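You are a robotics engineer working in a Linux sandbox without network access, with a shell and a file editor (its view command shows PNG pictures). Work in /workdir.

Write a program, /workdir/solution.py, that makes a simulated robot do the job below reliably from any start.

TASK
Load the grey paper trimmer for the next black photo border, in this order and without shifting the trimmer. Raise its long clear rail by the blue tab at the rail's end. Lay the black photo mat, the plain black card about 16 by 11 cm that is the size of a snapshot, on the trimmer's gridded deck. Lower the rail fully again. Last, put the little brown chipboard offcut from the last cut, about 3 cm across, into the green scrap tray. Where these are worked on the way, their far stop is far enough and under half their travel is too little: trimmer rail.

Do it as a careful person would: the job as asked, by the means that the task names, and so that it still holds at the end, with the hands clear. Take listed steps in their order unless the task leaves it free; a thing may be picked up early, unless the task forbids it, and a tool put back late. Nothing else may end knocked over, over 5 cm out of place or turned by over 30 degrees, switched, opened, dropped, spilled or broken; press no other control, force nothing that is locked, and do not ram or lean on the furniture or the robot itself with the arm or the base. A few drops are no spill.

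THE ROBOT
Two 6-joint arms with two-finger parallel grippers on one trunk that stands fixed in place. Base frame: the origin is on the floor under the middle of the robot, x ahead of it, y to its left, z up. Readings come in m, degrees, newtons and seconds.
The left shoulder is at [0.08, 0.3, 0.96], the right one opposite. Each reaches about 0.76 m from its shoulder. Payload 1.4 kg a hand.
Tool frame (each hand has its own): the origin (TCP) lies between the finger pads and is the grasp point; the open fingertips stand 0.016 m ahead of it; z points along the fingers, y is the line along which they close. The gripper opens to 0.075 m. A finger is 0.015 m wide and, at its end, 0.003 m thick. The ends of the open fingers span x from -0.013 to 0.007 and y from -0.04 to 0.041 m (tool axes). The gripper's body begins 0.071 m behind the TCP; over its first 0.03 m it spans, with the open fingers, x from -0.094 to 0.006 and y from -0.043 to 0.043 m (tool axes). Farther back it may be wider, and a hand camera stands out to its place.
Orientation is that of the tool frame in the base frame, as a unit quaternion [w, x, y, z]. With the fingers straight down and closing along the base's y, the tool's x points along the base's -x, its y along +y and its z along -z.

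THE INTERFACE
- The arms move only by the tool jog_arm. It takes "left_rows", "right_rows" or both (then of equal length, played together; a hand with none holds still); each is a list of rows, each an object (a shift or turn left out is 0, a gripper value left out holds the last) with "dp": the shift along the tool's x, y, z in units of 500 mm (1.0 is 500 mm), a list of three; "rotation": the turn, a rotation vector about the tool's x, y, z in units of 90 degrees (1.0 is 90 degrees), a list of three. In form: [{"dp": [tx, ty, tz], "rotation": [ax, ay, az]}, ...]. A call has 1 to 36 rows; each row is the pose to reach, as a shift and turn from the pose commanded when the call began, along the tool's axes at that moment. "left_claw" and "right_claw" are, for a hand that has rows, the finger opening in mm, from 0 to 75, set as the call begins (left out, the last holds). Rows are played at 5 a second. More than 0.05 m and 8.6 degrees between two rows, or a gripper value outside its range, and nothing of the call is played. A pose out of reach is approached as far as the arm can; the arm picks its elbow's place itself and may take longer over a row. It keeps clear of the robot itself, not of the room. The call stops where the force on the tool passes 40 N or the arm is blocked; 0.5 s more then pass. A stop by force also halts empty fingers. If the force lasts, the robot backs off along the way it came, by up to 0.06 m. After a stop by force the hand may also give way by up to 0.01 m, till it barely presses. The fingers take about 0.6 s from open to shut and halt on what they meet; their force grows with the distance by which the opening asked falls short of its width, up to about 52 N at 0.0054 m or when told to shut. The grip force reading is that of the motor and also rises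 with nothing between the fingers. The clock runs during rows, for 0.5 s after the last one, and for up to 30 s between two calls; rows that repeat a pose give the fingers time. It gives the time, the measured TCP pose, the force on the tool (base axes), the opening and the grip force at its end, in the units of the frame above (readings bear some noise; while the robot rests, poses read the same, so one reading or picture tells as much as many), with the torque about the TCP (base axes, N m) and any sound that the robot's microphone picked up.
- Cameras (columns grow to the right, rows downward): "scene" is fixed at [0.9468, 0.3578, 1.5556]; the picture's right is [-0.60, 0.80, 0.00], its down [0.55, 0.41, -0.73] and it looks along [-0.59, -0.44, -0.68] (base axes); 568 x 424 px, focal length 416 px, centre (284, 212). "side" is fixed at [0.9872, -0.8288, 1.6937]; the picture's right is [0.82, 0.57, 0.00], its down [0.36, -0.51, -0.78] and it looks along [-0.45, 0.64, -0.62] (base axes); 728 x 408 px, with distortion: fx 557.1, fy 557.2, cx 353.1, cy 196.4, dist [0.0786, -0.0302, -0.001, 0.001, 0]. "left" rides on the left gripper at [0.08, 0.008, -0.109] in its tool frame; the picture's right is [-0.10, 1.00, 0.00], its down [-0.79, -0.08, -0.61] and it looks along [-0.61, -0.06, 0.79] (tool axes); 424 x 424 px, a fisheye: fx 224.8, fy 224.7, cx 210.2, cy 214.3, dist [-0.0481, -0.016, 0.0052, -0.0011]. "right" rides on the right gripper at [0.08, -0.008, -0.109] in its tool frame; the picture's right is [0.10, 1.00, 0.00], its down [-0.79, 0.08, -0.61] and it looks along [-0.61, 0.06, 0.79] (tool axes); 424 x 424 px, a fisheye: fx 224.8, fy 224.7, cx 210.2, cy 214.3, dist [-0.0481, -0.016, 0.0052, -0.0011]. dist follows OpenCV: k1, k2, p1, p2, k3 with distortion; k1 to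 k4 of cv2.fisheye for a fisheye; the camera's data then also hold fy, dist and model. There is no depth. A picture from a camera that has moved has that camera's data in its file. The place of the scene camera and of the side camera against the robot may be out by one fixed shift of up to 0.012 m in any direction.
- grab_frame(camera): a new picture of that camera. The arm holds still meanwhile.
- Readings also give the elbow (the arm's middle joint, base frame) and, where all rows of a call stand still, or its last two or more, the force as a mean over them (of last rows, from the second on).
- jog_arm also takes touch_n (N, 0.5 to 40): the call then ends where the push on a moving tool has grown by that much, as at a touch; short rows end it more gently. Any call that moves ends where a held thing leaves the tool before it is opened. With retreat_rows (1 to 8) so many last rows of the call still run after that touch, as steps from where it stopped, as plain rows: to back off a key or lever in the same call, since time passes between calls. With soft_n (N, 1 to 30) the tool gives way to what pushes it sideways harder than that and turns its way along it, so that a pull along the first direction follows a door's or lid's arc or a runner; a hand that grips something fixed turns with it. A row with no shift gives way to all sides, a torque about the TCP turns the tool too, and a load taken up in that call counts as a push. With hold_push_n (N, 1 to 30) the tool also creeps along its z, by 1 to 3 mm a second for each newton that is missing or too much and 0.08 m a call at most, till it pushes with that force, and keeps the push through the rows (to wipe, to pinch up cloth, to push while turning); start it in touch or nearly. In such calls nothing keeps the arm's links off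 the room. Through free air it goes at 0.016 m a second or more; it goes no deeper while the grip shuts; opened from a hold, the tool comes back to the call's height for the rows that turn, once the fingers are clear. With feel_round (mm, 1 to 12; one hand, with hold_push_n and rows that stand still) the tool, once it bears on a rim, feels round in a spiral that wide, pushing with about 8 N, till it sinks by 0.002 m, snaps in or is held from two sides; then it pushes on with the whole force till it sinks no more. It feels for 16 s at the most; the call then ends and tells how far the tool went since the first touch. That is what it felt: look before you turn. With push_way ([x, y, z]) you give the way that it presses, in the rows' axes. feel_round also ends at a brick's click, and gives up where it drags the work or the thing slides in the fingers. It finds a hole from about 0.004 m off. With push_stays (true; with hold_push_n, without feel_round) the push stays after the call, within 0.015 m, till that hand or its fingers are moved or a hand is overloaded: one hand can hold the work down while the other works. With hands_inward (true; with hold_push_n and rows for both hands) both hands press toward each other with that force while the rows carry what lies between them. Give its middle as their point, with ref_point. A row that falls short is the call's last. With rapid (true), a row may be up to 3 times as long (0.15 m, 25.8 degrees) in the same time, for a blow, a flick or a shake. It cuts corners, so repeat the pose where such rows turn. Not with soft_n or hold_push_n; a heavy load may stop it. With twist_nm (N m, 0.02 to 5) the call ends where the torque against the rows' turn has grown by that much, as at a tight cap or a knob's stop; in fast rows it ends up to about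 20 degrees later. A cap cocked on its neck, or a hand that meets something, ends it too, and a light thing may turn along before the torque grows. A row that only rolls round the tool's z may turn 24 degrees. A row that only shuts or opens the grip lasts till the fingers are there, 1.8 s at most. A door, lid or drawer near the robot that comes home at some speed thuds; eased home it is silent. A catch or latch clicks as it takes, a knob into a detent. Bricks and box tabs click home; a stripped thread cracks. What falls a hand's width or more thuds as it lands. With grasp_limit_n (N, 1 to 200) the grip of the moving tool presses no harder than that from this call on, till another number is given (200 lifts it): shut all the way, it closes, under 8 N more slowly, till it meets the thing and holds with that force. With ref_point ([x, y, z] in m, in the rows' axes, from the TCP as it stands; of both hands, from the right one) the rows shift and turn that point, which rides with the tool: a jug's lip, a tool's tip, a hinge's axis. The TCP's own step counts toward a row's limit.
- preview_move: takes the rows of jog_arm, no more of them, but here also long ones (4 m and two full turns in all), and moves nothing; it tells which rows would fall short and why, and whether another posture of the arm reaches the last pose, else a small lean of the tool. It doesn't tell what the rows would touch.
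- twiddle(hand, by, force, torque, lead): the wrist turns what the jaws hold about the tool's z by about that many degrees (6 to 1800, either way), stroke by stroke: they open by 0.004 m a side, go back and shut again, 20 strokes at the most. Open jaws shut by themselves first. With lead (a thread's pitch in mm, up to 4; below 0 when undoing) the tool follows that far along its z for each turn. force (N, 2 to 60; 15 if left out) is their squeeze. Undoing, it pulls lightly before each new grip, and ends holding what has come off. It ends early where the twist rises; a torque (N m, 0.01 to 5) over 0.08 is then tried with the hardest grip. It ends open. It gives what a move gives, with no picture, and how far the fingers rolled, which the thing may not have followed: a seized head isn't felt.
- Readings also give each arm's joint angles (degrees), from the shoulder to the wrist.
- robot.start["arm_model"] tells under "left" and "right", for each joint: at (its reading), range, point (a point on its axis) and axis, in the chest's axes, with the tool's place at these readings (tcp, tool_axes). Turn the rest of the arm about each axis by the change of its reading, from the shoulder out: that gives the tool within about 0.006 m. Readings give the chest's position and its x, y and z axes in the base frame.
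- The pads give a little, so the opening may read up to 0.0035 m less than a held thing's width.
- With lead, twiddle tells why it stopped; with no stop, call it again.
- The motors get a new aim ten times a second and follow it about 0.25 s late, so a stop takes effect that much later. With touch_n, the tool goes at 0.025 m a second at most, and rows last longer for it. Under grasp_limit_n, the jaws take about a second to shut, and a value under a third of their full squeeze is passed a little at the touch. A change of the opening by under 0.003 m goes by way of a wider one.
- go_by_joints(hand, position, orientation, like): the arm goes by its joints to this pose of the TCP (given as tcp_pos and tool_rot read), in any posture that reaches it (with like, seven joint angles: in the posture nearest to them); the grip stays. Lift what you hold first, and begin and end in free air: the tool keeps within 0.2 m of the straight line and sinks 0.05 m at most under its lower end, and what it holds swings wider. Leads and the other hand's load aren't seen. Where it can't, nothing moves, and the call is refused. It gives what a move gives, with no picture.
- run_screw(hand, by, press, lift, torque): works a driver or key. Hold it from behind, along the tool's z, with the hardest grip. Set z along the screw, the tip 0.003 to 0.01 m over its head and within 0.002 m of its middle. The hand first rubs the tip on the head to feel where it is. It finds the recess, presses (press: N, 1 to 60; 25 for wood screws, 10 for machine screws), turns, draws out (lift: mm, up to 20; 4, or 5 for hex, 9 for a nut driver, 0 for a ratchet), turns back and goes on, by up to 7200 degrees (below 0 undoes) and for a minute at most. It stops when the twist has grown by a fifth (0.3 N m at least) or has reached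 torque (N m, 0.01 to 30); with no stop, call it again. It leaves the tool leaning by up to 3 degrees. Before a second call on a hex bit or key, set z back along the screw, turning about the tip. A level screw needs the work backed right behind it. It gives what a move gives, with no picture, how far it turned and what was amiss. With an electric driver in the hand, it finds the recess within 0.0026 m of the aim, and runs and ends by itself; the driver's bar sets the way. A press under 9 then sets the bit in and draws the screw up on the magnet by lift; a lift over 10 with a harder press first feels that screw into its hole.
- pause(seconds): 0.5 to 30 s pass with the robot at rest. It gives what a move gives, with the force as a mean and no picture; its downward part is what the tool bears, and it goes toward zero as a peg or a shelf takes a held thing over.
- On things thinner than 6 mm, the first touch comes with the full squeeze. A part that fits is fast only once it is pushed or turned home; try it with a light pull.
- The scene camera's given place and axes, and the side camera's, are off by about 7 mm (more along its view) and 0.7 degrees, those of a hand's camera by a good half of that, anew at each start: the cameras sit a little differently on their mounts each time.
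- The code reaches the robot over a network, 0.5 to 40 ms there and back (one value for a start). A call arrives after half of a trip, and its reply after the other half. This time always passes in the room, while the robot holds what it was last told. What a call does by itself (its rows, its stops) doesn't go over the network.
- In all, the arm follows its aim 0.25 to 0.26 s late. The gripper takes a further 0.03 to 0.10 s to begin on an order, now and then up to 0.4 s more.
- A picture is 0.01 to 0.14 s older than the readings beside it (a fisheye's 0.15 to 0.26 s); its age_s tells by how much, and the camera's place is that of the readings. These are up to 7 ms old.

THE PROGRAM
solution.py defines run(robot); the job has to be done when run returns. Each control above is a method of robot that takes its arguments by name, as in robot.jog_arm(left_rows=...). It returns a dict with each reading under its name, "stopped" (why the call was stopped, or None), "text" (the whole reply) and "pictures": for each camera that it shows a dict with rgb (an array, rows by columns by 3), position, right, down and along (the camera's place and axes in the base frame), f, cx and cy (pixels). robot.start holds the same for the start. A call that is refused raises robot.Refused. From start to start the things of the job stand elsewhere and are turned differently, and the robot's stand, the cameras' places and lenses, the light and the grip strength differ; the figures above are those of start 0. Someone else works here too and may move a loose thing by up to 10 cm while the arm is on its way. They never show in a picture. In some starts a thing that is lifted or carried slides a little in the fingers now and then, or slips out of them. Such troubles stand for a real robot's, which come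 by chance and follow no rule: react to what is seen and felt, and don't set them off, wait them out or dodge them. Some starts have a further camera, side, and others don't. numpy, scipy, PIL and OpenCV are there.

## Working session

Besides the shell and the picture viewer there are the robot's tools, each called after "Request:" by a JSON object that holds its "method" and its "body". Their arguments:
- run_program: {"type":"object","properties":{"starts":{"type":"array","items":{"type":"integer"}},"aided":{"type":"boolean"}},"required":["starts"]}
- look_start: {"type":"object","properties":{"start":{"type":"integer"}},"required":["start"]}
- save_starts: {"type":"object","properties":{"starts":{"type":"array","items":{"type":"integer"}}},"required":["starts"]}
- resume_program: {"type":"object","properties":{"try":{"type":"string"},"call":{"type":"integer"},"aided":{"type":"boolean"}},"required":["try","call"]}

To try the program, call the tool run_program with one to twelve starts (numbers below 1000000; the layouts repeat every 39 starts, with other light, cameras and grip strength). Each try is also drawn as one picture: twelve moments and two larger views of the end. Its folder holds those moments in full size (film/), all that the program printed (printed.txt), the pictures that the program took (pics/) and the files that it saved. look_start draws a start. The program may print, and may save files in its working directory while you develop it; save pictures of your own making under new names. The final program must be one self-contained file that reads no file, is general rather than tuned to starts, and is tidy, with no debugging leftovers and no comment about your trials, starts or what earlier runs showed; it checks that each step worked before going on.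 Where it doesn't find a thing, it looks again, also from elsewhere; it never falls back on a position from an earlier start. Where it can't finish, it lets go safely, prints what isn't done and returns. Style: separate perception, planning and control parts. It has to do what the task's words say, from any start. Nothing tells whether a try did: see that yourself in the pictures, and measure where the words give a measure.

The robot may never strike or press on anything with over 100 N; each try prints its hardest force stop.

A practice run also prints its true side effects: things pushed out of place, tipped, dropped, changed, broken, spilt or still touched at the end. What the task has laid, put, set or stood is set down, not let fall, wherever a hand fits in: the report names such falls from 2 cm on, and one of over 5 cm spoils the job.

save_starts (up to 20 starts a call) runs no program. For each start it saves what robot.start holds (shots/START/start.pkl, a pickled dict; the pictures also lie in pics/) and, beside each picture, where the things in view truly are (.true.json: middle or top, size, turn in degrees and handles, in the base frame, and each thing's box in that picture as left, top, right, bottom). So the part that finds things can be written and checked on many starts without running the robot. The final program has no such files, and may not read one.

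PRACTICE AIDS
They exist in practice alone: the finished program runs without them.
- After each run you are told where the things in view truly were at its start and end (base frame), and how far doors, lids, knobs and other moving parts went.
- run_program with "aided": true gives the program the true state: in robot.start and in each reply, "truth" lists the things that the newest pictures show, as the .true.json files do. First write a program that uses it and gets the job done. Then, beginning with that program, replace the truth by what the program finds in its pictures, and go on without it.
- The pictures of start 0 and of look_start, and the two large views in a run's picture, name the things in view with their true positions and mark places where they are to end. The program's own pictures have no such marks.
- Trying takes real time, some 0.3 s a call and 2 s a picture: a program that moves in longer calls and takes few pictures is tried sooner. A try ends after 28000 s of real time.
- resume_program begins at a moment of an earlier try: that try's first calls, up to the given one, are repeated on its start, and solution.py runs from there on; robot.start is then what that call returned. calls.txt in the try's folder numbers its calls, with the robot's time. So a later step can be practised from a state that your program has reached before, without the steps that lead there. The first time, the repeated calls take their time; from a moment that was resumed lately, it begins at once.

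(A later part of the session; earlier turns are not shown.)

```bash
cd /workdir && ls -la . src dev tmp runs && cat src/a_geometry.py
```

```text
.:
total 44
drwxr-xr-x  9 agent agent 4096 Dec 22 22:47 .
drwxr-xr-x 22 root  root  4096 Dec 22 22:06 ..
drwxr-xr-x  2 agent agent 4096 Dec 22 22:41 dev
drwxr-xr-x  2 agent agent 4096 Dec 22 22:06 pics
drwxr-xr-x  8 agent agent 4096 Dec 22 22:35 runs
drwxr-xr-x 41 agent agent 4096 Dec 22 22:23 shots
-rw-r--r--  1 agent agent 6498 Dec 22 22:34 solution.py
drwxr-xr-x  2 agent agent 4096 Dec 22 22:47 src
drwxr-xr-x  3 agent agent 4096 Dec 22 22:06 start0
drwxr-xr-x  2 agent agent 4096 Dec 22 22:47 tmp

dev:
total 40
drwxr-xr-x 2 agent agent 4096 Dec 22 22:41 .
drwxr-xr-x 9 agent agent 4096 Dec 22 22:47 ..
-rw-r--r-- 1 agent agent 1738 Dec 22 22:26 cam.py
-rw-r--r-- 1 agent agent 1492 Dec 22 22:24 e1.py
-rw-r--r-- 1 agent agent  793 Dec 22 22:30 e2.py
-rw-r--r-- 1 agent agent 2329 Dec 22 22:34 e3.py
-rw-r--r-- 1 agent agent 4195 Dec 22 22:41 kin.py
-rw-r--r-- 1 agent agent 4539 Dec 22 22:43 reg.py

runs:
total 32
drwxr-xr-x 8 agent agent 4096 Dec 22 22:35 .
drwxr-xr-x 9 agent agent 4096 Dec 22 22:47 ..
drwxr-xr-x 4 agent agent 4096 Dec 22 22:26 003_start13
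drwxr-xr-x 4 agent agent 4096 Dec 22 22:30 004_start0
drwxr-xr-x 4 agent agent 4096 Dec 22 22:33 005_start0
drwxr-xr-x 4 agent agent 4096 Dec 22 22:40 006_start11
drwxr-xr-x 4 agent agent 4096 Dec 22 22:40 006_start13
drwxr-xr-x 4 agent agent 4096 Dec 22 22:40 006_start2

src:
total 40
drwxr-xr-x 2 agent agent  4096 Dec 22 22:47 .
drwxr-xr-x 9 agent agent  4096 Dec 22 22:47 ..
-rw-r--r-- 1 agent agent  6112 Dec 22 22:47 a_geometry.py
-rw-r--r-- 1 agent agent 23726 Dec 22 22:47 b_perception.py

tmp:
total 303932
drwxr-xr-x 2 agent agent      4096 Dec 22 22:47 .
drwxr-xr-x 9 agent agent      4096 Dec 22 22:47 ..
-rw-r--r-- 1 agent agent    936239 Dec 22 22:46 a.png
-rw-r--r-- 1 agent agent      4357 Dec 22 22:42 ba.py
-rw-r--r-- 1 agent agent       275 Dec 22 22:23 common.py
-rw-r--r-- 1 agent agent      1945 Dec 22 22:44 fing.py
-rw-r--r-- 1 agent agent  26500915 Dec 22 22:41 id11.pkl
-rw-r--r-- 1 agent agent  26500914 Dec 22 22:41 id13.pkl
-rw-r--r-- 1 agent agent  26500912 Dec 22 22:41 id2.pkl
-rw-r--r-- 1 agent agent  20002461 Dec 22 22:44 id2_11.pkl
-rw-r--r-- 1 agent agent  20002468 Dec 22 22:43 id2_13.pkl
-rw-r--r-- 1 agent agent  20002465 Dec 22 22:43 id2_2.pkl
-rw-r--r-- 1 agent agent      1738 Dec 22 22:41 ident.py
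-rw-r--r-- 1 agent agent      2314 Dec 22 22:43 ident2.py
-rw-r--r-- 1 agent agent       753 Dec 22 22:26 m.py
-rw-r--r-- 1 agent agent       827 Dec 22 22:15 mont.py
-rw-r--r-- 1 agent agent       504 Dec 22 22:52 o2.txt
-rw-r--r-- 1 agent agent   2379072 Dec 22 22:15 scene_0.png
-rw-r--r-- 1 agent agent   2541732 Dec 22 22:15 scene_12.png
-rw-r--r-- 1 agent agent    736150 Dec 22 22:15 scene_18.png
-rw-r--r-- 1 agent agent   2332525 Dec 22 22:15 scene_6.png
-rw-r--r-- 1 agent agent      1464 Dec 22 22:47 test_fixed.py
-rw-r--r-- 1 agent agent 162719085 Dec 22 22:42 views.pkl
"""Load the paper trimmer: raise its rail, lay the photo mat on the deck, lower the
rail, and put the chipboard offcut into the scrap tray.

The left arm does the work and the right one is parked out of its way.

Geometry    poses, the shapes of the robot and of the things, the arm's kinematics
Perception  finds the things, and fits them and the arm's own errors to the pictures
Planning    chooses postures and paths that are in reach and keep clear
Control     moves the soft arm accurately
Job         the steps of the task, each with its check
"""
import itertools
from collections import namedtuple

import cv2
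import numpy as np
from scipy.optimize import least_squares
from scipy.spatial.transform import Rotation

# ======================================================================================
# Geometry (metres and radians)
# ======================================================================================

DEG = np.pi / 180
UP = np.array([0.0, 0.0, 1.0])

# The robot. FINGERTIP lies midway between the fingers' ends, in the tool frame.
FINGERTIP = np.array([0.002, 0.0008, 0.0165])
BEAM_LOW, BEAM_HIGH = np.array([-0.08, -0.44, 0.79]), np.array([0.162, 0.44, 0.865])

# The trimmer's frame: origin on the middle of the deck, y along the rail to its hinge.
DECK_X, DECK_Y, DECK_HEIGHT = (-0.101, 0.101), (-0.1664, 0.1585), 0.0123
BASE_X, BASE_Y = (-0.116, 0.107), (-0.177, 0.186)
LABEL_X, LABEL_Y = (-0.0653, 0.0057), (-0.1625, -0.1522)
INCH_LINES_Y = -0.147 + 0.0254 * np.arange(12)
TAB_X, TAB_Y, TAB_Z = (0.0473, 0.0757), (-0.1946, -0.1712), (0.002, 0.0077)
HINGE = np.array([0.0, 0.179, 0.0056])
RAIL_TRAVEL = 100 * DEG

# The loose things.
MAT_SIZE, MAT_BOW = np.array([0.16, 0.11]), 0.003
TRAY_SIZE, TRAY_HEIGHT, TRAY_FLOOR = np.array([0.13, 0.09]), 0.03, 0.003
OFFCUT_OUTLINE = np.array([[-12.7, -7.7], [9.1, -5.4], [13.5, 6.5], [-10.0, 6.5]]) / 1000
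OFFCUT_THICKNESS = 0.0015


class Failure(Exception):
    """A step of the job cannot be finished."""


def unit(vector):
    vector = np.asarray(vector, float)
    return vector / np.linalg.norm(vector, axis=-1, keepdims=True).clip(1e-12)


def turn(rotation_vector):
    return cv2.Rodrigues(np.asarray(rotation_vector, float))[0]


def turn_vector(matrix):
    return Rotation.from_matrix(matrix).as_rotvec()


def heading(angle):
    return np.array([np.cos(angle), np.sin(angle), 0.0])


def tool_axes(pointing, closing):
    """The tool's orientation with z along `pointing` and y as near `closing` as can be."""
    z = unit(pointing)
    y = unit(closing - z * (closing @ z))
    return np.column_stack([np.cross(y, z), y, z])


def rectangle(xs, ys, z=0.0):
    return np.array([[xs[0], ys[0], z], [xs[1], ys[0], z], [xs[1], ys[1], z], [xs[0], ys[1], z]])


def centred_rectangle(size, z=0.0):
    return rectangle((-size[0] / 2, size[0] / 2), (-size[1] / 2, size[1] / 2), z)


class Pose:
    """A rigid frame. Called on points of that frame, it gives them in its parent frame."""

    def __init__(self, p, R=np.eye(3)):
        self.p, self.R = np.array(p, float), np.array(R, float)

    def __call__(self, points):
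        return np.asarray(points, float) @ self.R.T + self.p

    def __matmul__(self, other):
        return Pose(self(other.p), self.R @ other.R)

    def local(self, points):
        return (np.asarray(points, float) - self.p) @ self.R

    def inverse(self):
        return Pose(-self.p @ self.R, self.R.T)

    def shifted(self, shift):
        return Pose(self.p + shift, self.R)

    def nudged(self, twist):
        return Pose(self.p + twist[:3], turn(twist[3:]) @ self.R)

    def twist_to(self, other):
        return np.r_[other.p - self.p, turn_vector(other.R @ self.R.T)]

    @property
    def yaw(self):
        return np.arctan2(self.R[1, 0], self.R[0, 0])

    @staticmethod
    def flat(x, y, yaw, z=0.0):
        return Pose([x, y, z], turn(yaw * UP))

    @staticmethod
    def with_tip_at(tip, R):
        return Pose(tip - R @ FINGERTIP, R)


def read_pose(reading, side):
    w, x, y, z = reading[side + "_tool_rot"]
    return Pose(reading[side + "_tcp_pos"], Rotation.from_quat([x, y, z, w]).as_matrix())


def rail_pose(trimmer, angle):
    """The frame that rides with the rail; with the rail shut it is the trimmer's own."""
    swing = turn([-angle, 0, 0])
    return trimmer @ Pose(HINGE - swing @ HINGE, swing)


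class Kinematics:
    """One arm as its readings have it."""

    MOVING = [0, 1, 3, 4, 5, 6]

    def __init__(self, start, side):
        model, chest = start["arm_model"][side], np.array(start["chest position"])
        self.home = np.radians(model["at"])[self.MOVING]
        self.low, self.high = np.radians(model["range"])[self.MOVING].T
        self.points = np.array(model["point"])[self.MOVING] + chest
        self.axes = unit(np.array(model["axis"])[self.MOVING])
        self.tool = Pose(np.array(model["tcp"]) + chest, read_pose(start, side).R)

    def chain(self, q):
        """The tool's pose, a point on each joint's axis, and the Jacobian at the TCP."""
        link, points, axes = Pose(np.zeros(3)), np.empty((6, 3)), np.empty((6, 3))
        for i, (point, axis) in enumerate(zip(self.points, self.axes)):
            points[i], axes[i] = link(point), link.R @ axis
            R = turn(axis * (q[i] - self.home[i]))
            link = link @ Pose(point - R @ point, R)
        tool = link @ self.tool
        return tool, points, np.vstack([np.cross(axes, tool.p - points).T, axes.T])

    def forward(self, q):
        return self.chain(q)[0]

    def inverse(self, pose, q):
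        """Joints near q for the pose, and by how much they miss it."""
        weights = np.array([1, 1, 1, 0.2, 0.2, 0.2])
        for _ in range(40):
            tool, _, jacobian = self.chain(q)
            miss, J = weights * tool.twist_to(pose), weights[:, None] * jacobian
            if np.linalg.norm(miss) < 2e-5:
                break
            step = J.T @ np.linalg.solve(J @ J.T + 5e-5 * np.eye(6), miss)
            q = np.clip(q + step * min(1, 0.4 / np.abs(step).max()), self.low, self.high)
        return q, np.linalg.norm(miss)
```

```bash
cd /workdir && cat src/b_perception.py
```

```text
# ======================================================================================
# Perception
# ======================================================================================

# Points of an outline: where they lie, which way the outline runs there, which way is
# out, the change of colour on the way out, and whether it is a thin line or a border.
Edges = namedtuple("Edges", "points along outward colour thin")

# What the readings say of the working arm: joints, the side on which each joint's
# slack lies, and the finger opening.
ArmState = namedtuple("ArmState", "q slack opening")

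BRIGHTER, DARKER, LESS_BLUE = (0.45, 0.35, 0.2), (-0.45, -0.35, -0.2), (1.0, 0.0, -1.0)


def edge(a, b, outward, colour, thin=False, spacing=0.005):
    a, b = np.array(a, float), np.array(b, float)
    n = max(3, int(np.linalg.norm(b - a) / spacing))
    rows = [np.tile(value, (n, 1)) for value in (unit(b - a), unit(outward), colour)]
    return Edges(np.linspace(a, b, n + 2)[1:-1], *rows, np.full(n, thin))


def joined(parts):
    return Edges(*map(np.concatenate, zip(*parts)))


def picked(edges, keep):
    return Edges(*(field[keep] for field in edges))


def outline(corners, colours):
    """The sides of an anticlockwise polygon, with one change of colour for each."""
    sides = zip(corners, np.roll(corners, -1, 0), colours)
    return joined([edge(a, b, np.cross(b - a, UP), colour) for a, b, colour in sides])


def deck_edges():
    colours = [(0, -0.3, -0.7), (0.3, 0, -1), (0, -1, 0), DARKER]
    return joined([outline(rectangle(DECK_X, DECK_Y), colours),
                   outline(rectangle(LABEL_X, LABEL_Y), [BRIGHTER] * 4)])


def tab_edges():
    return outline(rectangle(TAB_X, TAB_Y, TAB_Z[1]), [LESS_BLUE] * 4)


def grid_edges():
    return joined([edge([-0.09, y, 0], [0.045, y, 0], [0, 1, 0], BRIGHTER, True, 0.012)
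                   for y in INCH_LINES_Y])


def mat_edges():
    edges = outline(centred_rectangle(MAT_SIZE), [BRIGHTER] * 4)
    edges.points[:, 2] = 0.0003 + MAT_BOW * (1 - (2 * edges.points[:, 0] / MAT_SIZE[0]) ** 2)
    return edges


def finger_edges(opening):
    """The fingers' outer contours as the hand camera sees them."""
    profile = np.array([[4.0, 15], [5.5, 6.3], [7.6, -5.2], [10.8, -15.5], [16.8, -30]]) / 1000
    parts = []
    for side in (-1, 1):
        points = [[0.004, FINGERTIP[1] + side * (opening / 2 + t), z] for t, z in profile]
        parts += [edge(a, b, [0, side, 0], BRIGHTER, spacing=0.002)
                  for a, b in zip(points, points[1:])]
    return joined(parts)


def sample(image, pixels, interpolation=cv2.INTER_LINEAR):
    """The image's values at a two-dimensional array of pixel positions."""
    pixels = np.nan_to_num(pixels).clip(-9, 9999).astype(np.float32)
    return cv2.remap(image, pixels[..., 0], pixels[..., 1], interpolation)


class View:
    """One picture, with its lens, its camera's pose and the state of the arm."""

    def __init__(self, name, picture, arm_state):
        self.name, self.arm = name, arm_state
        axes = np.column_stack([picture["right"], picture["down"], picture["along"]])
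        self.stated = Pose(picture["position"], Rotation.from_matrix(axes).as_matrix())
        self.pose = self.stated
        self.focal = np.array([picture["f"], picture.get("fy", picture["f"])])
        self.centre = np.array([picture["cx"], picture["cy"]]) - 0.5
        self.fisheye = picture.get("model") == "fisheye"
        self.dist = np.r_[picture.get("dist", []), np.zeros(5)]
        self.on_hand = name == "left"
        self.spheres = []
        self.free = np.zeros(picture["rgb"].shape[:2], np.uint8)
        self.free[3:-3, 3:-3] = 1
        if self.fisheye:
            rows, columns = np.indices(self.free.shape)
            radius = np.hypot(columns - self.centre[0], rows - self.centre[1])
            self.free[radius > self.focal[0]] = 0
        rgb = picture["rgb"].astype(np.float32) + 1
        self.rgb = rgb / np.float32(np.percentile(rgb[self.free > 0].mean(-1), 75))
        self.tones = cv2.GaussianBlur(np.sqrt(0.45 * self.rgb + 0.01), (0, 0), 0.8)

    def pixels(self, points):
        """Where points given in the camera's frame appear."""
        k, xy, depth = self.dist, points[..., :2], points[..., 2:]
        if self.fisheye:
            r = np.linalg.norm(xy, axis=-1, keepdims=True) + 1e-12
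            a = np.arctan2(r, depth)
            xy = xy / r * a * np.polyval([k[3], k[2], k[1], k[0], 1], np.minimum(a * a, 2))
        else:
            xy = (xy / np.maximum(depth, 1e-3)).clip(-3, 3)
            r2 = np.minimum((xy * xy).sum(-1, keepdims=True), 1)
            tangential = np.array([k[3], k[2]])
            xy = (xy * (np.polyval([k[4], k[1], k[0], 1], r2) + 2 * (xy @ tangential)[..., None])
                  + r2 * tangential)
        return xy * self.focal + self.centre

    def project(self, points):
        return self.pixels(self.pose.local(points))

    def hide_own_gripper(self, mount):
        half = self.arm.opening / 2
        finger = np.array([[0.005, half - 0.001, 0.018], [0.005, half + 0.005, 0.018],
                           [0.009, half + 0.028, -0.06], [-0.02, half + 0.043, -0.06],
                           [-0.04, half + 0.035, -0.07], [-0.045, half - 0.007, -0.06]])
        cover = np.zeros_like(self.free)
        for side in (-1, 1):
            corners = self.pixels(mount.local(finger * [1, side, 1])).astype(np.int32)
            cv2.fillConvexPoly(cover, cv2.convexHull(corners), 1)
        left, top = (self.centre + self.focal * [-0.46, 0.34]).astype(int)
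        cover[top:, left:left + int(self.focal[0])] = 1
        self.free[cv2.dilate(cover, np.ones((9, 9), np.uint8)) > 0] = 0

    def sees(self, points):
        """Which points of a two-dimensional array are in view and not behind the robot."""
        seen = sample(self.free, self.project(points), cv2.INTER_NEAREST) > 0
        eye = self.pose.p
        rays = points - eye + 1e-9
        first, second = (BEAM_LOW - eye) / rays, (BEAM_HIGH - eye) / rays
        enters, leaves = np.minimum(first, second).max(-1), np.maximum(first, second).min(-1)
        seen &= ~((enters < leaves) & (enters < 1) & (leaves > 0))
        directions = unit(rays)
        for centre, radius in self.spheres:
            offset = centre - eye
            seen &= offset @ offset - (directions @ offset) ** 2 > radius ** 2
        return seen

    def colours(self, points):
        """The colours at a two-dimensional array of points, and where they can be seen."""
        return sample(self.rgb, self.project(points)).clip(0.01), self.sees(points)


class World:
    """A joint estimate, with its covariance, of the things' places and of the errors in
    the arm's readings and the cameras' mounts. Each picture refines all of it."""

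    LINK_MASSES = np.array([1.2, 0.9, 0.45, 0.4, 0.5])

    def __init__(self, start, kinematics):
        self.kinematics = kinematics
        self.mount = read_pose(start, "left").inverse() @ View(
            "left", start["pictures"]["left"], None).stated
        self.x, self.covariance, self.slots = np.zeros(0), np.zeros((0, 0)), {}
        self.rail_angle = 0.0
        self.mat_on_deck = False
        self.tray = self.offcut = None
        self.declare("offsets", np.zeros(6), [0.012, 0.02, 0.02, 0.035, 0.03, 0.03])
        self.declare("sag", np.zeros(6), [1e-5, 0.002, 0.002, 0.01, 0.01, 0.005])
        self.declare("slack", np.zeros(6), [0.003, 0.001, 0.001, 0.001, 0.002, 0.004])
        self.declare("base", np.zeros(6), [0.007] * 3 + [0.015] * 3)
        self.declare("mount", np.zeros(6), [0.002] * 3 + [0.004] * 3)
        for camera in ("scene", "side"):
            self.declare(camera, np.zeros(6), [0.006] * 3 + [0.007] * 3)
        self.declare("table", [start["chest position"][2] - 0.2], [0.02])

    def declare(self, name, value, sigma):
        """Add an unknown, or forget all that was known of it."""
        if name not in self.slots:
            self.slots[name] = slice(len(self.x), len(self.x) + len(value))
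            self.x = np.pad(self.x, (0, len(value)))
            self.covariance = np.pad(self.covariance, (0, len(value)))
        slot = self.slots[name]
        self.x[slot] = value
        self.covariance[slot, :] = self.covariance[:, slot] = 0
        self.loosen(name, sigma)

    def loosen(self, name, sigma):
        self.covariance[self.slots[name], self.slots[name]] += np.diag(np.square(sigma))

    def value(self, name, x=None):
        return (self.x if x is None else x)[self.slots[name]]

    @property
    def table_z(self):
        return self.value("table")[0]

    def pose(self, name, x=None):
        """Where the trimmer, the mat or the table's edge (y into the table) lies."""
        value, table_z = self.value(name, x), self.value("table", x)[0]
        pose = Pose.flat(*value[:3], table_z)
        if name == "trimmer":
            return pose @ Pose(value[3] * UP, turn([value[4], 0, 0]))
        if name == "mat" and self.mat_on_deck:
            deck = self.pose("trimmer", x)
            return deck @ Pose.flat(*deck.local(pose.p)[:2], pose.yaw - deck.yaw)
        return pose

    def reading_error(self, q, slack, x=None):
        """The tool's pose as read at these joints, and the twist to where it truly is."""
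        tool, points, jacobian = self.kinematics.chain(q)
        centres = np.array([(points[1] + points[2]) / 2, (points[2] + points[3]) / 2,
                            points[4], points[5], tool([-0.043, 0, -0.1])])
        carried = np.triu(np.ones((6, 5)), -1) * self.LINK_MASSES
        levers = carried @ centres - carried.sum(1)[:, None] * points
        torque = 9.8 * (levers[:, 0] * jacobian[4] - levers[:, 1] * jacobian[3])
        twist = jacobian @ (self.value("offsets", x) + torque * self.value("sag", x)
                            + slack * self.value("slack", x))
        base = self.value("base", x)
        twist[:3] += np.cross(base[3:], tool.p - points[0])
        return tool, twist + base

    def tool(self, state, x=None):
        read, error = self.reading_error(state.q, state.slack, x)
        return read.nudged(error)

    def camera(self, view, x=None):
        if not view.on_hand:
            return view.stated.nudged(self.value(view.name, x))
        tool = self.tool(view.arm, x).nudged(self.value("wobble", x))
        return tool @ self.mount.nudged(self.value("mount", x))

    def place_camera(self, view):
        if view.on_hand:
            self.declare("wobble", np.zeros(6), [0.0008] * 3 + [0.003] * 3)
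        view.pose = self.camera(view)

    def edges_of(self, name, view):
        if name == "fingers":
            return finger_edges(view.arm.opening)
        if name == "mat":
            edges = mat_edges()
        elif name == "edge":
            edges = edge([-0.3, 0, 0], [0.5, 0, 0], [0, -1, 0], DARKER, spacing=0.008)
        else:
            edges = joined([deck_edges()] + [tab_edges()] * (self.rail_angle == 0)
                           + [grid_edges()] * view.on_hand)
        points = self.pose(name)(edges.points)
        keep = view.sees(points[None])[0]
        if name == "edge":
            keep &= np.abs(self.pose("trimmer").local(points)[:, 0]) > 0.14
        if name != "mat" and "mat" in self.slots:
            keep &= (np.abs(self.pose("mat").local(points)[:, :2]) > MAT_SIZE / 2 + 0.01).any(1)
        return picked(edges, keep)

    def fit(self, view, names):
        """The estimate that best explains these things' outlines in the picture, or None."""
        self.place_camera(view)
        bodies = {name: self.edges_of(name, view) for name in names}
        bodies = {name: edges for name, edges in bodies.items() if len(edges.points) >= 10}
        return OutlineFit(self, view, bodies).best() if bodies else None

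    def absorb(self, view, names):
        """Refine the estimate by a picture. Gives the things that were where expected."""
        names = [name for name in names if name in self.slots or name == "fingers"]
        while fit := self.fit(view, names):
            names = list(fit.agreement)
            worst = min(names, key=fit.agreement.get)
            if fit.agreement[worst] > 0.5:
                self.x, self.covariance = fit.x, fit.covariance
                view.pose = self.camera(view)
                return names
            names.remove(worst)
        return []


Fit = namedtuple("Fit", "x covariance score agreement")


class OutlineFit:
    """Moves a World's estimate until the outlines of some things meet a picture's edges."""

    def __init__(self, world, view, bodies):
        self.world, self.view, self.bodies = world, view, bodies
        self.edges = joined(bodies.values())
        self.owner = np.repeat(list(bodies), [len(e.points) for e in bodies.values()])
        self.pixels = self.project(world.x)
        along = self.project(world.x, "along") - self.pixels
        outward = self.project(world.x, "outward") - self.pixels
        normals = unit(along)[:, ::-1] * [-1, 1]
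        across = (normals * outward).sum(1)
        self.normals = normals * np.sign(across)[:, None]
        resolved = np.abs(across) > np.where(self.edges.thin, 0.5, 0.12)
        self.weights = np.linalg.norm(along, axis=1).clip(0.2, 1) * resolved
        steps = [self.project(world.x + 1e-6 * e) - self.pixels for e in np.eye(len(world.x))]
        self.slopes = np.stack(steps, -1) / 1e-6
        self.jacobian = np.einsum("pi,pin->pn", self.normals, self.slopes)

    def project(self, x, millimetre_step=None):
        camera, pixels = self.world.camera(self.view, x), []
        for name, edges in self.bodies.items():
            points = edges.points
            if millimetre_step:
                points = points + 0.001 * getattr(edges, millimetre_step)
            if name == "fingers":
                points = self.world.mount.nudged(self.world.value("mount", x)).local(points)
            else:
                points = camera.local(self.world.pose(name, x)(points))
            pixels.append(self.view.pixels(points))
        return np.concatenate(pixels)

    def best(self):
        variance = ((self.jacobian @ self.world.covariance) * self.jacobian).sum(1)
        seeds = [self.world.x] + (self.likely_seeds() if np.percentile(variance, 85) > 9 else [])
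        return max(map(self.refine, seeds), key=lambda fit: fit.score)

    def likely_seeds(self, count=6):
        """Random draws from the estimate whose outlines lie best on the blurred picture."""
        root = np.linalg.cholesky(self.world.covariance + 1e-14 * np.eye(len(self.world.x)))
        draws = 1.3 * np.random.default_rng(0).normal(size=(4000, len(root))) @ root.T
        use = np.flatnonzero(~self.edges.thin)[::2]
        pixels = self.pixels[use] + np.tensordot(draws, self.slopes[use], (1, 2))
        blurred, step = cv2.GaussianBlur(self.view.tones, (0, 0), 2), 3 * self.normals[use]
        change = sample(blurred, pixels + step) - sample(blurred, pixels - step)
        scores = (change * self.edges.colour[use]).sum(-1).clip(-0.03, 0.08) @ self.weights[use]
        return list(self.world.x + draws[np.argsort(-scores)[:count]])

    def offsets(self, x, reach):
        """How far out the picture's edge lies from each point, and whether there is one."""
        steps = np.arange(-reach - 2, reach + 2.01, 0.5)
        pixels = self.project(x)[:, None] + self.normals[:, None] * steps[:, None]
        tone = (sample(self.view.tones, pixels) * self.edges.colour[:, None]).sum(-1)
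        border = tone[:, 4:-2] - tone[:, 2:-4]
        line = np.minimum(tone[:, 6:], tone[:, :-6]) - tone[:, 3:-3]
        strength, steps = np.where(self.edges.thin[:, None], 2 * line, border), steps[3:-3]
        peak = np.argmax(strength * np.exp(-0.5 * (steps / reach) ** 2), 1)
        inner = peak.clip(1, len(steps) - 2)
        before, top, after = (strength[np.arange(len(peak)), inner + i] for i in (-1, 0, 1))
        between = (0.5 * (before - after) / (before - 2 * top + after - 1e-9)).clip(-1, 1)
        return steps[inner] + 0.5 * between, (peak == inner) & (top > 0.01)

    def refine(self, x):
        prior, J = np.linalg.inv(self.world.covariance), self.jacobian
        for reach in (8, 5, 3, 2):
            offsets, found = self.offsets(x, reach)
            noise, step = max(reach / 4, 0.6), np.zeros_like(x)
            for _ in range(4):
                trust = found * self.weights / (1 + ((offsets - J @ step) / noise) ** 2) ** 2
                weighted = J.T * (0.2 * trust / noise ** 2)
                information = weighted @ J + prior
                step = np.linalg.solve(information, weighted @ offsets - prior @ (x - self.world.x))
            x = x + step
        offsets, found = self.offsets(x, 3)
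        agrees = self.weights * (found & (np.abs(offsets) < 1.2))
        agreement = {name: agrees[self.owner == name].sum()
                     / (self.weights[self.owner == name].sum() + 1e-9) for name in self.bodies}
        surprise = (x - self.world.x) @ prior @ (x - self.world.x)
        covariance = np.linalg.inv(information)
        return Fit(x, (covariance + covariance.T) / 2, agrees.sum() - 0.3 * surprise, agreement)


class Plan:
    """A square map of a level plane, on which flat shapes are matched."""

    def __init__(self, centre, z, radius, cell):
        ticks = cell * np.arange(-round(radius / cell), round(radius / cell) + 1)
        x, y = np.meshgrid(centre[0] + ticks, centre[1] + ticks)
        self.points, self.cell = np.stack([x, y, np.full_like(x, z)], -1), cell

    def vote(self, views, test):
        """From 1, where the colour passes the test in all views, to -1; 0 where unseen."""
        total = count = 0
        for view in views:
            rgb, seen = view.colours(self.points)
            total, count = total + seen * (2.0 * test(rgb) - 1), count + seen
        return (total / np.maximum(count, 1)).astype(np.float32)

    def stencils(self, size, yaw, rim):
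        """Averaging kernels for the inside of a rectangle and for a band round it."""
        half = int((np.hypot(*size) / 2 + 1.5 * rim) / self.cell) + 1
        x, y = np.meshgrid(*[self.cell * np.arange(-half, half + 1)] * 2)
        c, s = np.cos(yaw), np.sin(yaw)
        out = np.maximum(np.abs(c * x + s * y) - size[0] / 2, np.abs(c * y - s * x) - size[1] / 2)
        return [(m / m.sum()).astype(np.float32) for m in (out < 0, (out > 0) & (out < rim))]

    def rectangles(self, votes, size, rim, count=1):
        """The rectangles best filled with votes and free of them round about: (score, pose)."""
        yaws, scores = np.arange(0, 180, 4) * DEG, []
        for yaw in yaws:
            inside, band = self.stencils(size, yaw, rim)
            scores.append(cv2.filter2D(votes, -1, (inside - band) / 2,
                                       borderType=cv2.BORDER_CONSTANT))
        return self.peaks(np.array(scores), yaws, count, min(size) / 2)

    def peaks(self, scores, yaws, count, apart):
        best, found = scores.max(0), []
        for _ in range(count):
            cell = np.unravel_index(np.argmax(best), best.shape)
            x, y, z = self.points[cell]
            found.append((best[cell], Pose.flat(x, y, yaws[np.argmax(scores[:, *cell])], z)))
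            best[np.linalg.norm(self.points - [x, y, z], axis=-1) < apart] = -np.inf
        return found


def is_grid(rgb):
    light = np.log(rgb.mean(-1))
    pattern = cv2.blur(np.abs(light - cv2.blur(light, (3, 3))), (5, 5))
    smooth = cv2.blur(rgb, (3, 3))
    return (smooth.max(-1) < 1.28 * smooth.min(-1)) & (light > -0.7) & (pattern > 0.008)


def is_black(rgb):
    return rgb.max(-1) < 0.42


def is_green(rgb):
    red, green, blue = np.moveaxis(rgb, -1, 0)
    return (green > 1.17 * red) & (blue > 0.7 * green) & (blue < 1.1 * green) & (green > 0.2)


def find_trimmer(world, views):
    """Enter the trimmer into the estimate, if one of the views shows it."""
    plan = Plan([0.4, 0.0], world.table_z + DECK_HEIGHT, 0.75, 0.004)
    size, sigma = [np.ptp(DECK_X), np.ptp(DECK_Y)], [0.012, 0.012, 0.05, 0.001, 0.015]
    trials = []
    for _, guess in plan.rectangles(plan.vote(views, is_grid), size, 0.03, count=2):
        for yaw in (guess.yaw, guess.yaw + np.pi):
            value = [*guess.p[:2], yaw, DECK_HEIGHT, 0.0]
            world.declare("trimmer", value, sigma)
            fits = [world.fit(view, ["trimmer"]) for view in views]
            trials.append((sum(fit.score for fit in fits if fit), value))
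    world.declare("trimmer", max(trials)[1], sigma)
    return any([world.absorb(view, ["trimmer"]) for view in views])


def find_mat(world, views):
    """Enter the mat into the estimate where the views show it now, on table or deck."""
    trimmer = world.pose("trimmer")
    plan = Plan(trimmer.p, world.table_z + DECK_HEIGHT / 2, 0.55, 0.003)
    score, guess = plan.rectangles(plan.vote(views, is_black), MAT_SIZE, 0.015)[0]
    if score < 0.55:
        return False
    world.mat_on_deck = bool((np.abs(trimmer.local(guess.p)[:2]) < [DECK_X[1], DECK_Y[1]]).all())
    world.declare("mat", [*guess.p[:2], guess.yaw], [0.006, 0.006, 0.05])
    for view in views:
        world.absorb(view, ["mat"])
    return True


def find_table_edge(world, views):
    """Enter the table's edge on the side of the rail's tab into the estimate."""
    trimmer, mat = world.pose("trimmer"), world.pose("mat")
    lengths, depths = np.arange(-0.3, 0.6, 0.01), np.arange(-0.4, 0.03, 0.002)
    grid = np.stack([*np.meshgrid(lengths, depths), np.zeros((len(depths), len(lengths)))], -1)
    trials = []
    for yaw in trimmer.yaw + np.arange(-25, 25.1, 0.5) * DEG:
        frame = Pose.flat(*mat.p[:2], yaw, world.table_z)
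        total = count = 0
        for view in views:
            rgb, seen = view.colours(frame(grid))
            wood = (rgb[..., 0] > 1.2 * rgb[..., 2]) & (rgb[..., 1] > rgb[..., 2])
            light, usable = np.log(rgb.mean(-1)), seen[4:] & seen[:-4]
            rise = (light[4:] - light[:-4]).clip(-0.2, 0.2) / 0.2
            total, count = total + (rise * usable * wood[4:]).sum(1), count + usable.sum(1)
        scores = total / (count + 20)
        trials.append((scores.max(), *frame([0, depths[scores.argmax() + 2], 0])[:2], yaw))
    world.declare("edge", max(trials)[1:], [0.005, 0.005, 0.015])
    return any([world.absorb(view, ["edge"]) for view in views])


def find_tray(world, views):
    """The tray's pose, or None: where its outline, as each view would see it, is green."""
    plan = Plan(world.pose("trimmer").p, world.table_z + TRAY_HEIGHT / 2, 0.7, 0.004)
    score, guess = plan.rectangles(plan.vote(views, is_green), TRAY_SIZE + 0.01, 0.02)[0]
    if score < 0.5:
        return None
    plan = Plan(guess.p, guess.p[2], 0.15, 0.001)
    votes = [plan.vote([view], is_green) for view in views]
    corners = np.vstack([centred_rectangle(TRAY_SIZE, z) for z in (0, TRAY_HEIGHT)])

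    def cover(value):
        box, total = Pose.flat(*value, world.table_z)(corners), 0
        for view, vote in zip(views, votes):
            eye = view.pose.p
            shadow = eye + (box - eye) * ((guess.p[2] - eye[2]) / (box[:, 2:] - eye[2]))
            cells = ((shadow - plan.points[0, 0])[:, :2] / plan.cell).clip(-999, 999)
            hull = cv2.convexHull(np.round(cells * 16).astype(np.int32))
            total += vote[cv2.fillConvexPoly(np.zeros(vote.shape, np.uint8), hull, 1, 8, 4) > 0].sum()
        return total

    value = np.array([*guess.p[:2], guess.yaw])
    for step in (4, 4, 4, 2, 2, 1, 1):
        moves = np.array(list(itertools.product((0, -step, step), repeat=3))) * [0.001, 0.001, DEG]
        value = max(value + moves, key=cover)
    return Pose.flat(*value, world.table_z)
```

```bash
cd /workdir && cat tmp/common.py tmp/mont.py tmp/m.py tmp/test_fixed.py; cat dev/e3.py
```

```text
import json,pickle,glob,numpy as np
def truth(s):
    T={}
    for f in glob.glob(f'/workdir/shots/{s}/pics/*.true.json'):
        for t in json.load(open(f))['things']: T[t['name']]=t
    return T
def start(s): return pickle.load(open(f'/workdir/shots/{s}/start.pkl','rb'))
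import cv2, numpy as np, sys, pickle
def mont(ims, cols, out, scale=1):
    h=max(i.shape[0] for i in ims); w=max(i.shape[1] for i in ims)
    rows=(len(ims)+cols-1)//cols
    M=np.zeros((rows*h,cols*w,3),np.uint8)
    for k,i in enumerate(ims):
        M[(k//cols)*h:(k//cols)*h+i.shape[0],(k%cols)*w:(k%cols)*w+i.shape[1]]=i
    if scale!=1: M=cv2.resize(M,None,fx=scale,fy=scale,interpolation=cv2.INTER_AREA if scale<1 else cv2.INTER_CUBIC)
    cv2.imwrite(out,M)
if __name__=='__main__':
    for g in range(0,20,6):
        ims=[]
        for s in range(g,min(g+6,20)):
            d=pickle.load(open(f'shots/{s}/start.pkl','rb'))
            im=d['pictures']['scene']['rgb'][:,:,::-1].copy()
            cv2.putText(im,str(s),(5,25),0,0.9,(0,255,255),2)
            ims.append(im)
        mont(ims,3,f'tmp/scene_{g}.png')
import sys,glob,cv2,numpy as np
sys.path.insert(0,'/workdir/tmp')
from mont import mont
# usage: m.py run cols scale ids...
run=glob.glob(f'/workdir/runs/{sys.argv[1]}_*')[0]; cols=int(sys.argv[2]); sc=float(sys.argv[3])
ims=[]
fs=[]
for a in sys.argv[4:]:
    if a in('left','right','scene','side'): fs+=sorted(glob.glob(f'{run}/pics/*_{a}.png'))[1:]
    elif '-' in a:
        x,y=a.split('-')
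        for k in range(int(x),int(y)+1): fs+=sorted(glob.glob(f'{run}/pics/{k:03d}_*.png'))
    else: fs+=sorted(glob.glob(f'{run}/pics/{int(a):03d}_*.png'))
for f in fs:
    im=cv2.imread(f); im=(255*(im/255)**0.7).astype(np.uint8)
    cv2.putText(im,f.split('/')[-1][:-4],(3,14),0,0.5,(0,255,255),1); ims.append(im)
mont(ims,cols,'/workdir/tmp/a.png',sc)
import sys,time; sys.path[:0]=['/workdir/tmp']
from common import *
exec(open('/workdir/src/a_geometry.py').read()+open('/workdir/src/b_perception.py').read())
np.set_printoptions(suppress=True,linewidth=200,precision=0)
cams=sys.argv[1].split(',')
for s in range(39):
    st=start(s); t=truth(s); K=Kinematics(st,'left'); W=World(st,K); t0=time.time()
    views=[View(n,st['pictures'][n],None) for n in cams]
    sp=[]
    for side in('left','right'):
        k=Kinematics(st,side); tool,P,_=k.chain(k.home)
        sp+=[(p,0.045) for a,b in zip(P[:5],P[1:]) for p in np.linspace(a,b,5)]+[(tool([-0.043,0,-0.08]),0.07),(tool([0,0,-0.02]),0.045),(tool([0.085,0,-0.12]),0.025)]
    for v in views: v.spheres=sp
    a=find_trimmer(W,views); tr=W.pose('trimmer'); b=find_mat(W,views); c=b and find_table_edge(W,views); ty=find_tray(W,views)
    e=(tr.p-t['trimmer deck']['top'])*1e3; ey=tr.yaw/DEG-t['trimmer deck']['yaw']
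    out=[s,a,e,round(ey,1),b,b and (W.pose('mat').p-t['black photo mat']['centre'])*1e3,c,c and (round(tr.local(W.pose('edge').p)[1]*1e3),round(float(W.pose('edge').yaw-tr.yaw)/DEG,1)),ty and ((ty.p-t['green scrap tray']['centre'])[:2]*1e3).round().tolist(),ty and round((ty.yaw/DEG-t['green scrap tray']['yaw']+90)%180-90),round(time.time()-t0,1)]
    bad=not(a and b and c and ty) or np.abs(e).max()>16 or abs(ey)>2 or np.abs(out[5]).max()>16 or abs(out[7][0]+110)>5 or np.abs(out[8]).max()>16 or abs(out[9])>6
    if bad or s<3: print(*out)
import pickle
def toolR(az,pitch,roll):
    """pitch: degrees below horizontal"""
    return Rz(az)@rotm([0,np.radians(pitch-90),0])@DOWN@Rz(roll)
def run(robot):
    t=T(robot.start)
    L=Arm(robot,'left'); Rr=Arm(robot,'right'); K=Kin(robot.start,'left')
    Rr.goto([0.2,-0.52,0.98],Rz(-55)@DOWN)
    yaw=t['trimmer deck']['yaw']; D=Rz(yaw); u,v,w=D.T; o=np.array(t['trimmer deck']['top'])
    rng=np.random.default_rng(1); log=[]
    st={'q':K.at.copy()}
    def rec(pic,tag):
        p,R=L.meas(); qj=np.radians(L.last['left_joint angles'])[K.J]
        d=dict(tag=tag,qc=st['q'].copy(),qj=qj,p=p,R=R,F=L.last['left_force'],w=L.last['left_grip_width'])
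        if pic: d['pic']=robot.grab_frame(camera='left')['pictures']['left']
        log.append(d)
    def goq(q,stepdeg=4,hold=1,**kw):
        q0=st['q']; n=int(np.ceil(max(np.abs(q-q0).max(),np.abs(q-q0).sum()/1.8)/np.radians(stepdeg)))+1
        path=[K.fk(q0+(q-q0)*k/n) for k in range(1,n+1)]+[K.fk(q)]*hold
        if len(path)<=36:
            pv=robot.preview_move(left_rows=L.rows(path))['text']
            if 'every' not in pv: print(pv); return False
        L.play(path,**kw); st['q']=q; return True
    L.goto(*K.fk(K.at+np.radians([0,-5,0,0,0,0]))); st['q']=K.at+np.radians([0,-5,0,0,0,0])
    n=0
    while n<36:
        p=o+D@np.array([rng.uniform(-0.33,0.03),rng.uniform(-0.15,0.15),rng.uniform(0.07,0.16)])
        az=np.degrees(np.arctan2(p[1]-0.3,p[0]-0.06))
        R=rotm(np.radians(rng.uniform(-20,40))*(Rz(az)[:,0]))@toolR(az+rng.uniform(-15,15),rng.uniform(40,95),rng.uniform(-90,90))
        q,e,a=K.ik(p,R)
        pts=p+np.array([[0.09,0,-0.125],[-0.094,0.06,-0.07],[-0.094,-0.06,-0.07]])@R.T
        if e>0.001 or a>0.5 or pts[:,2].min()<0.86 or pts[:,0].min()<0.2 or q[2]<np.radians(20) or abs(q[3])>np.radians(84) or np.abs(q-st['q']).max()>np.radians(70): continue
        if min(K.fk(st['q']+(q-st['q'])*k)[0][2] for k in (.25,.5,.75))<0.835: continue
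        if goq(q,hold=2,claw=[75,30,0][n%3],grasp_limit_n=15): rec(True,'big'); n+=1
    p=o+D@np.array([-0.2,0.05,0.1]); q,_,_=K.ik(p,toolR(-20,75,0)); goq(q,hold=2,claw=30); rec(True,'base')
    for j in range(6):
        for d in [4,3.5,3,2.5,2,1,0]:
            qq=q.copy(); qq[j]+=np.radians(d); goq(qq,hold=1); rec(d in(4,0),f'j{j}')
    pickle.dump(log,open('data.pkl','wb'))
```

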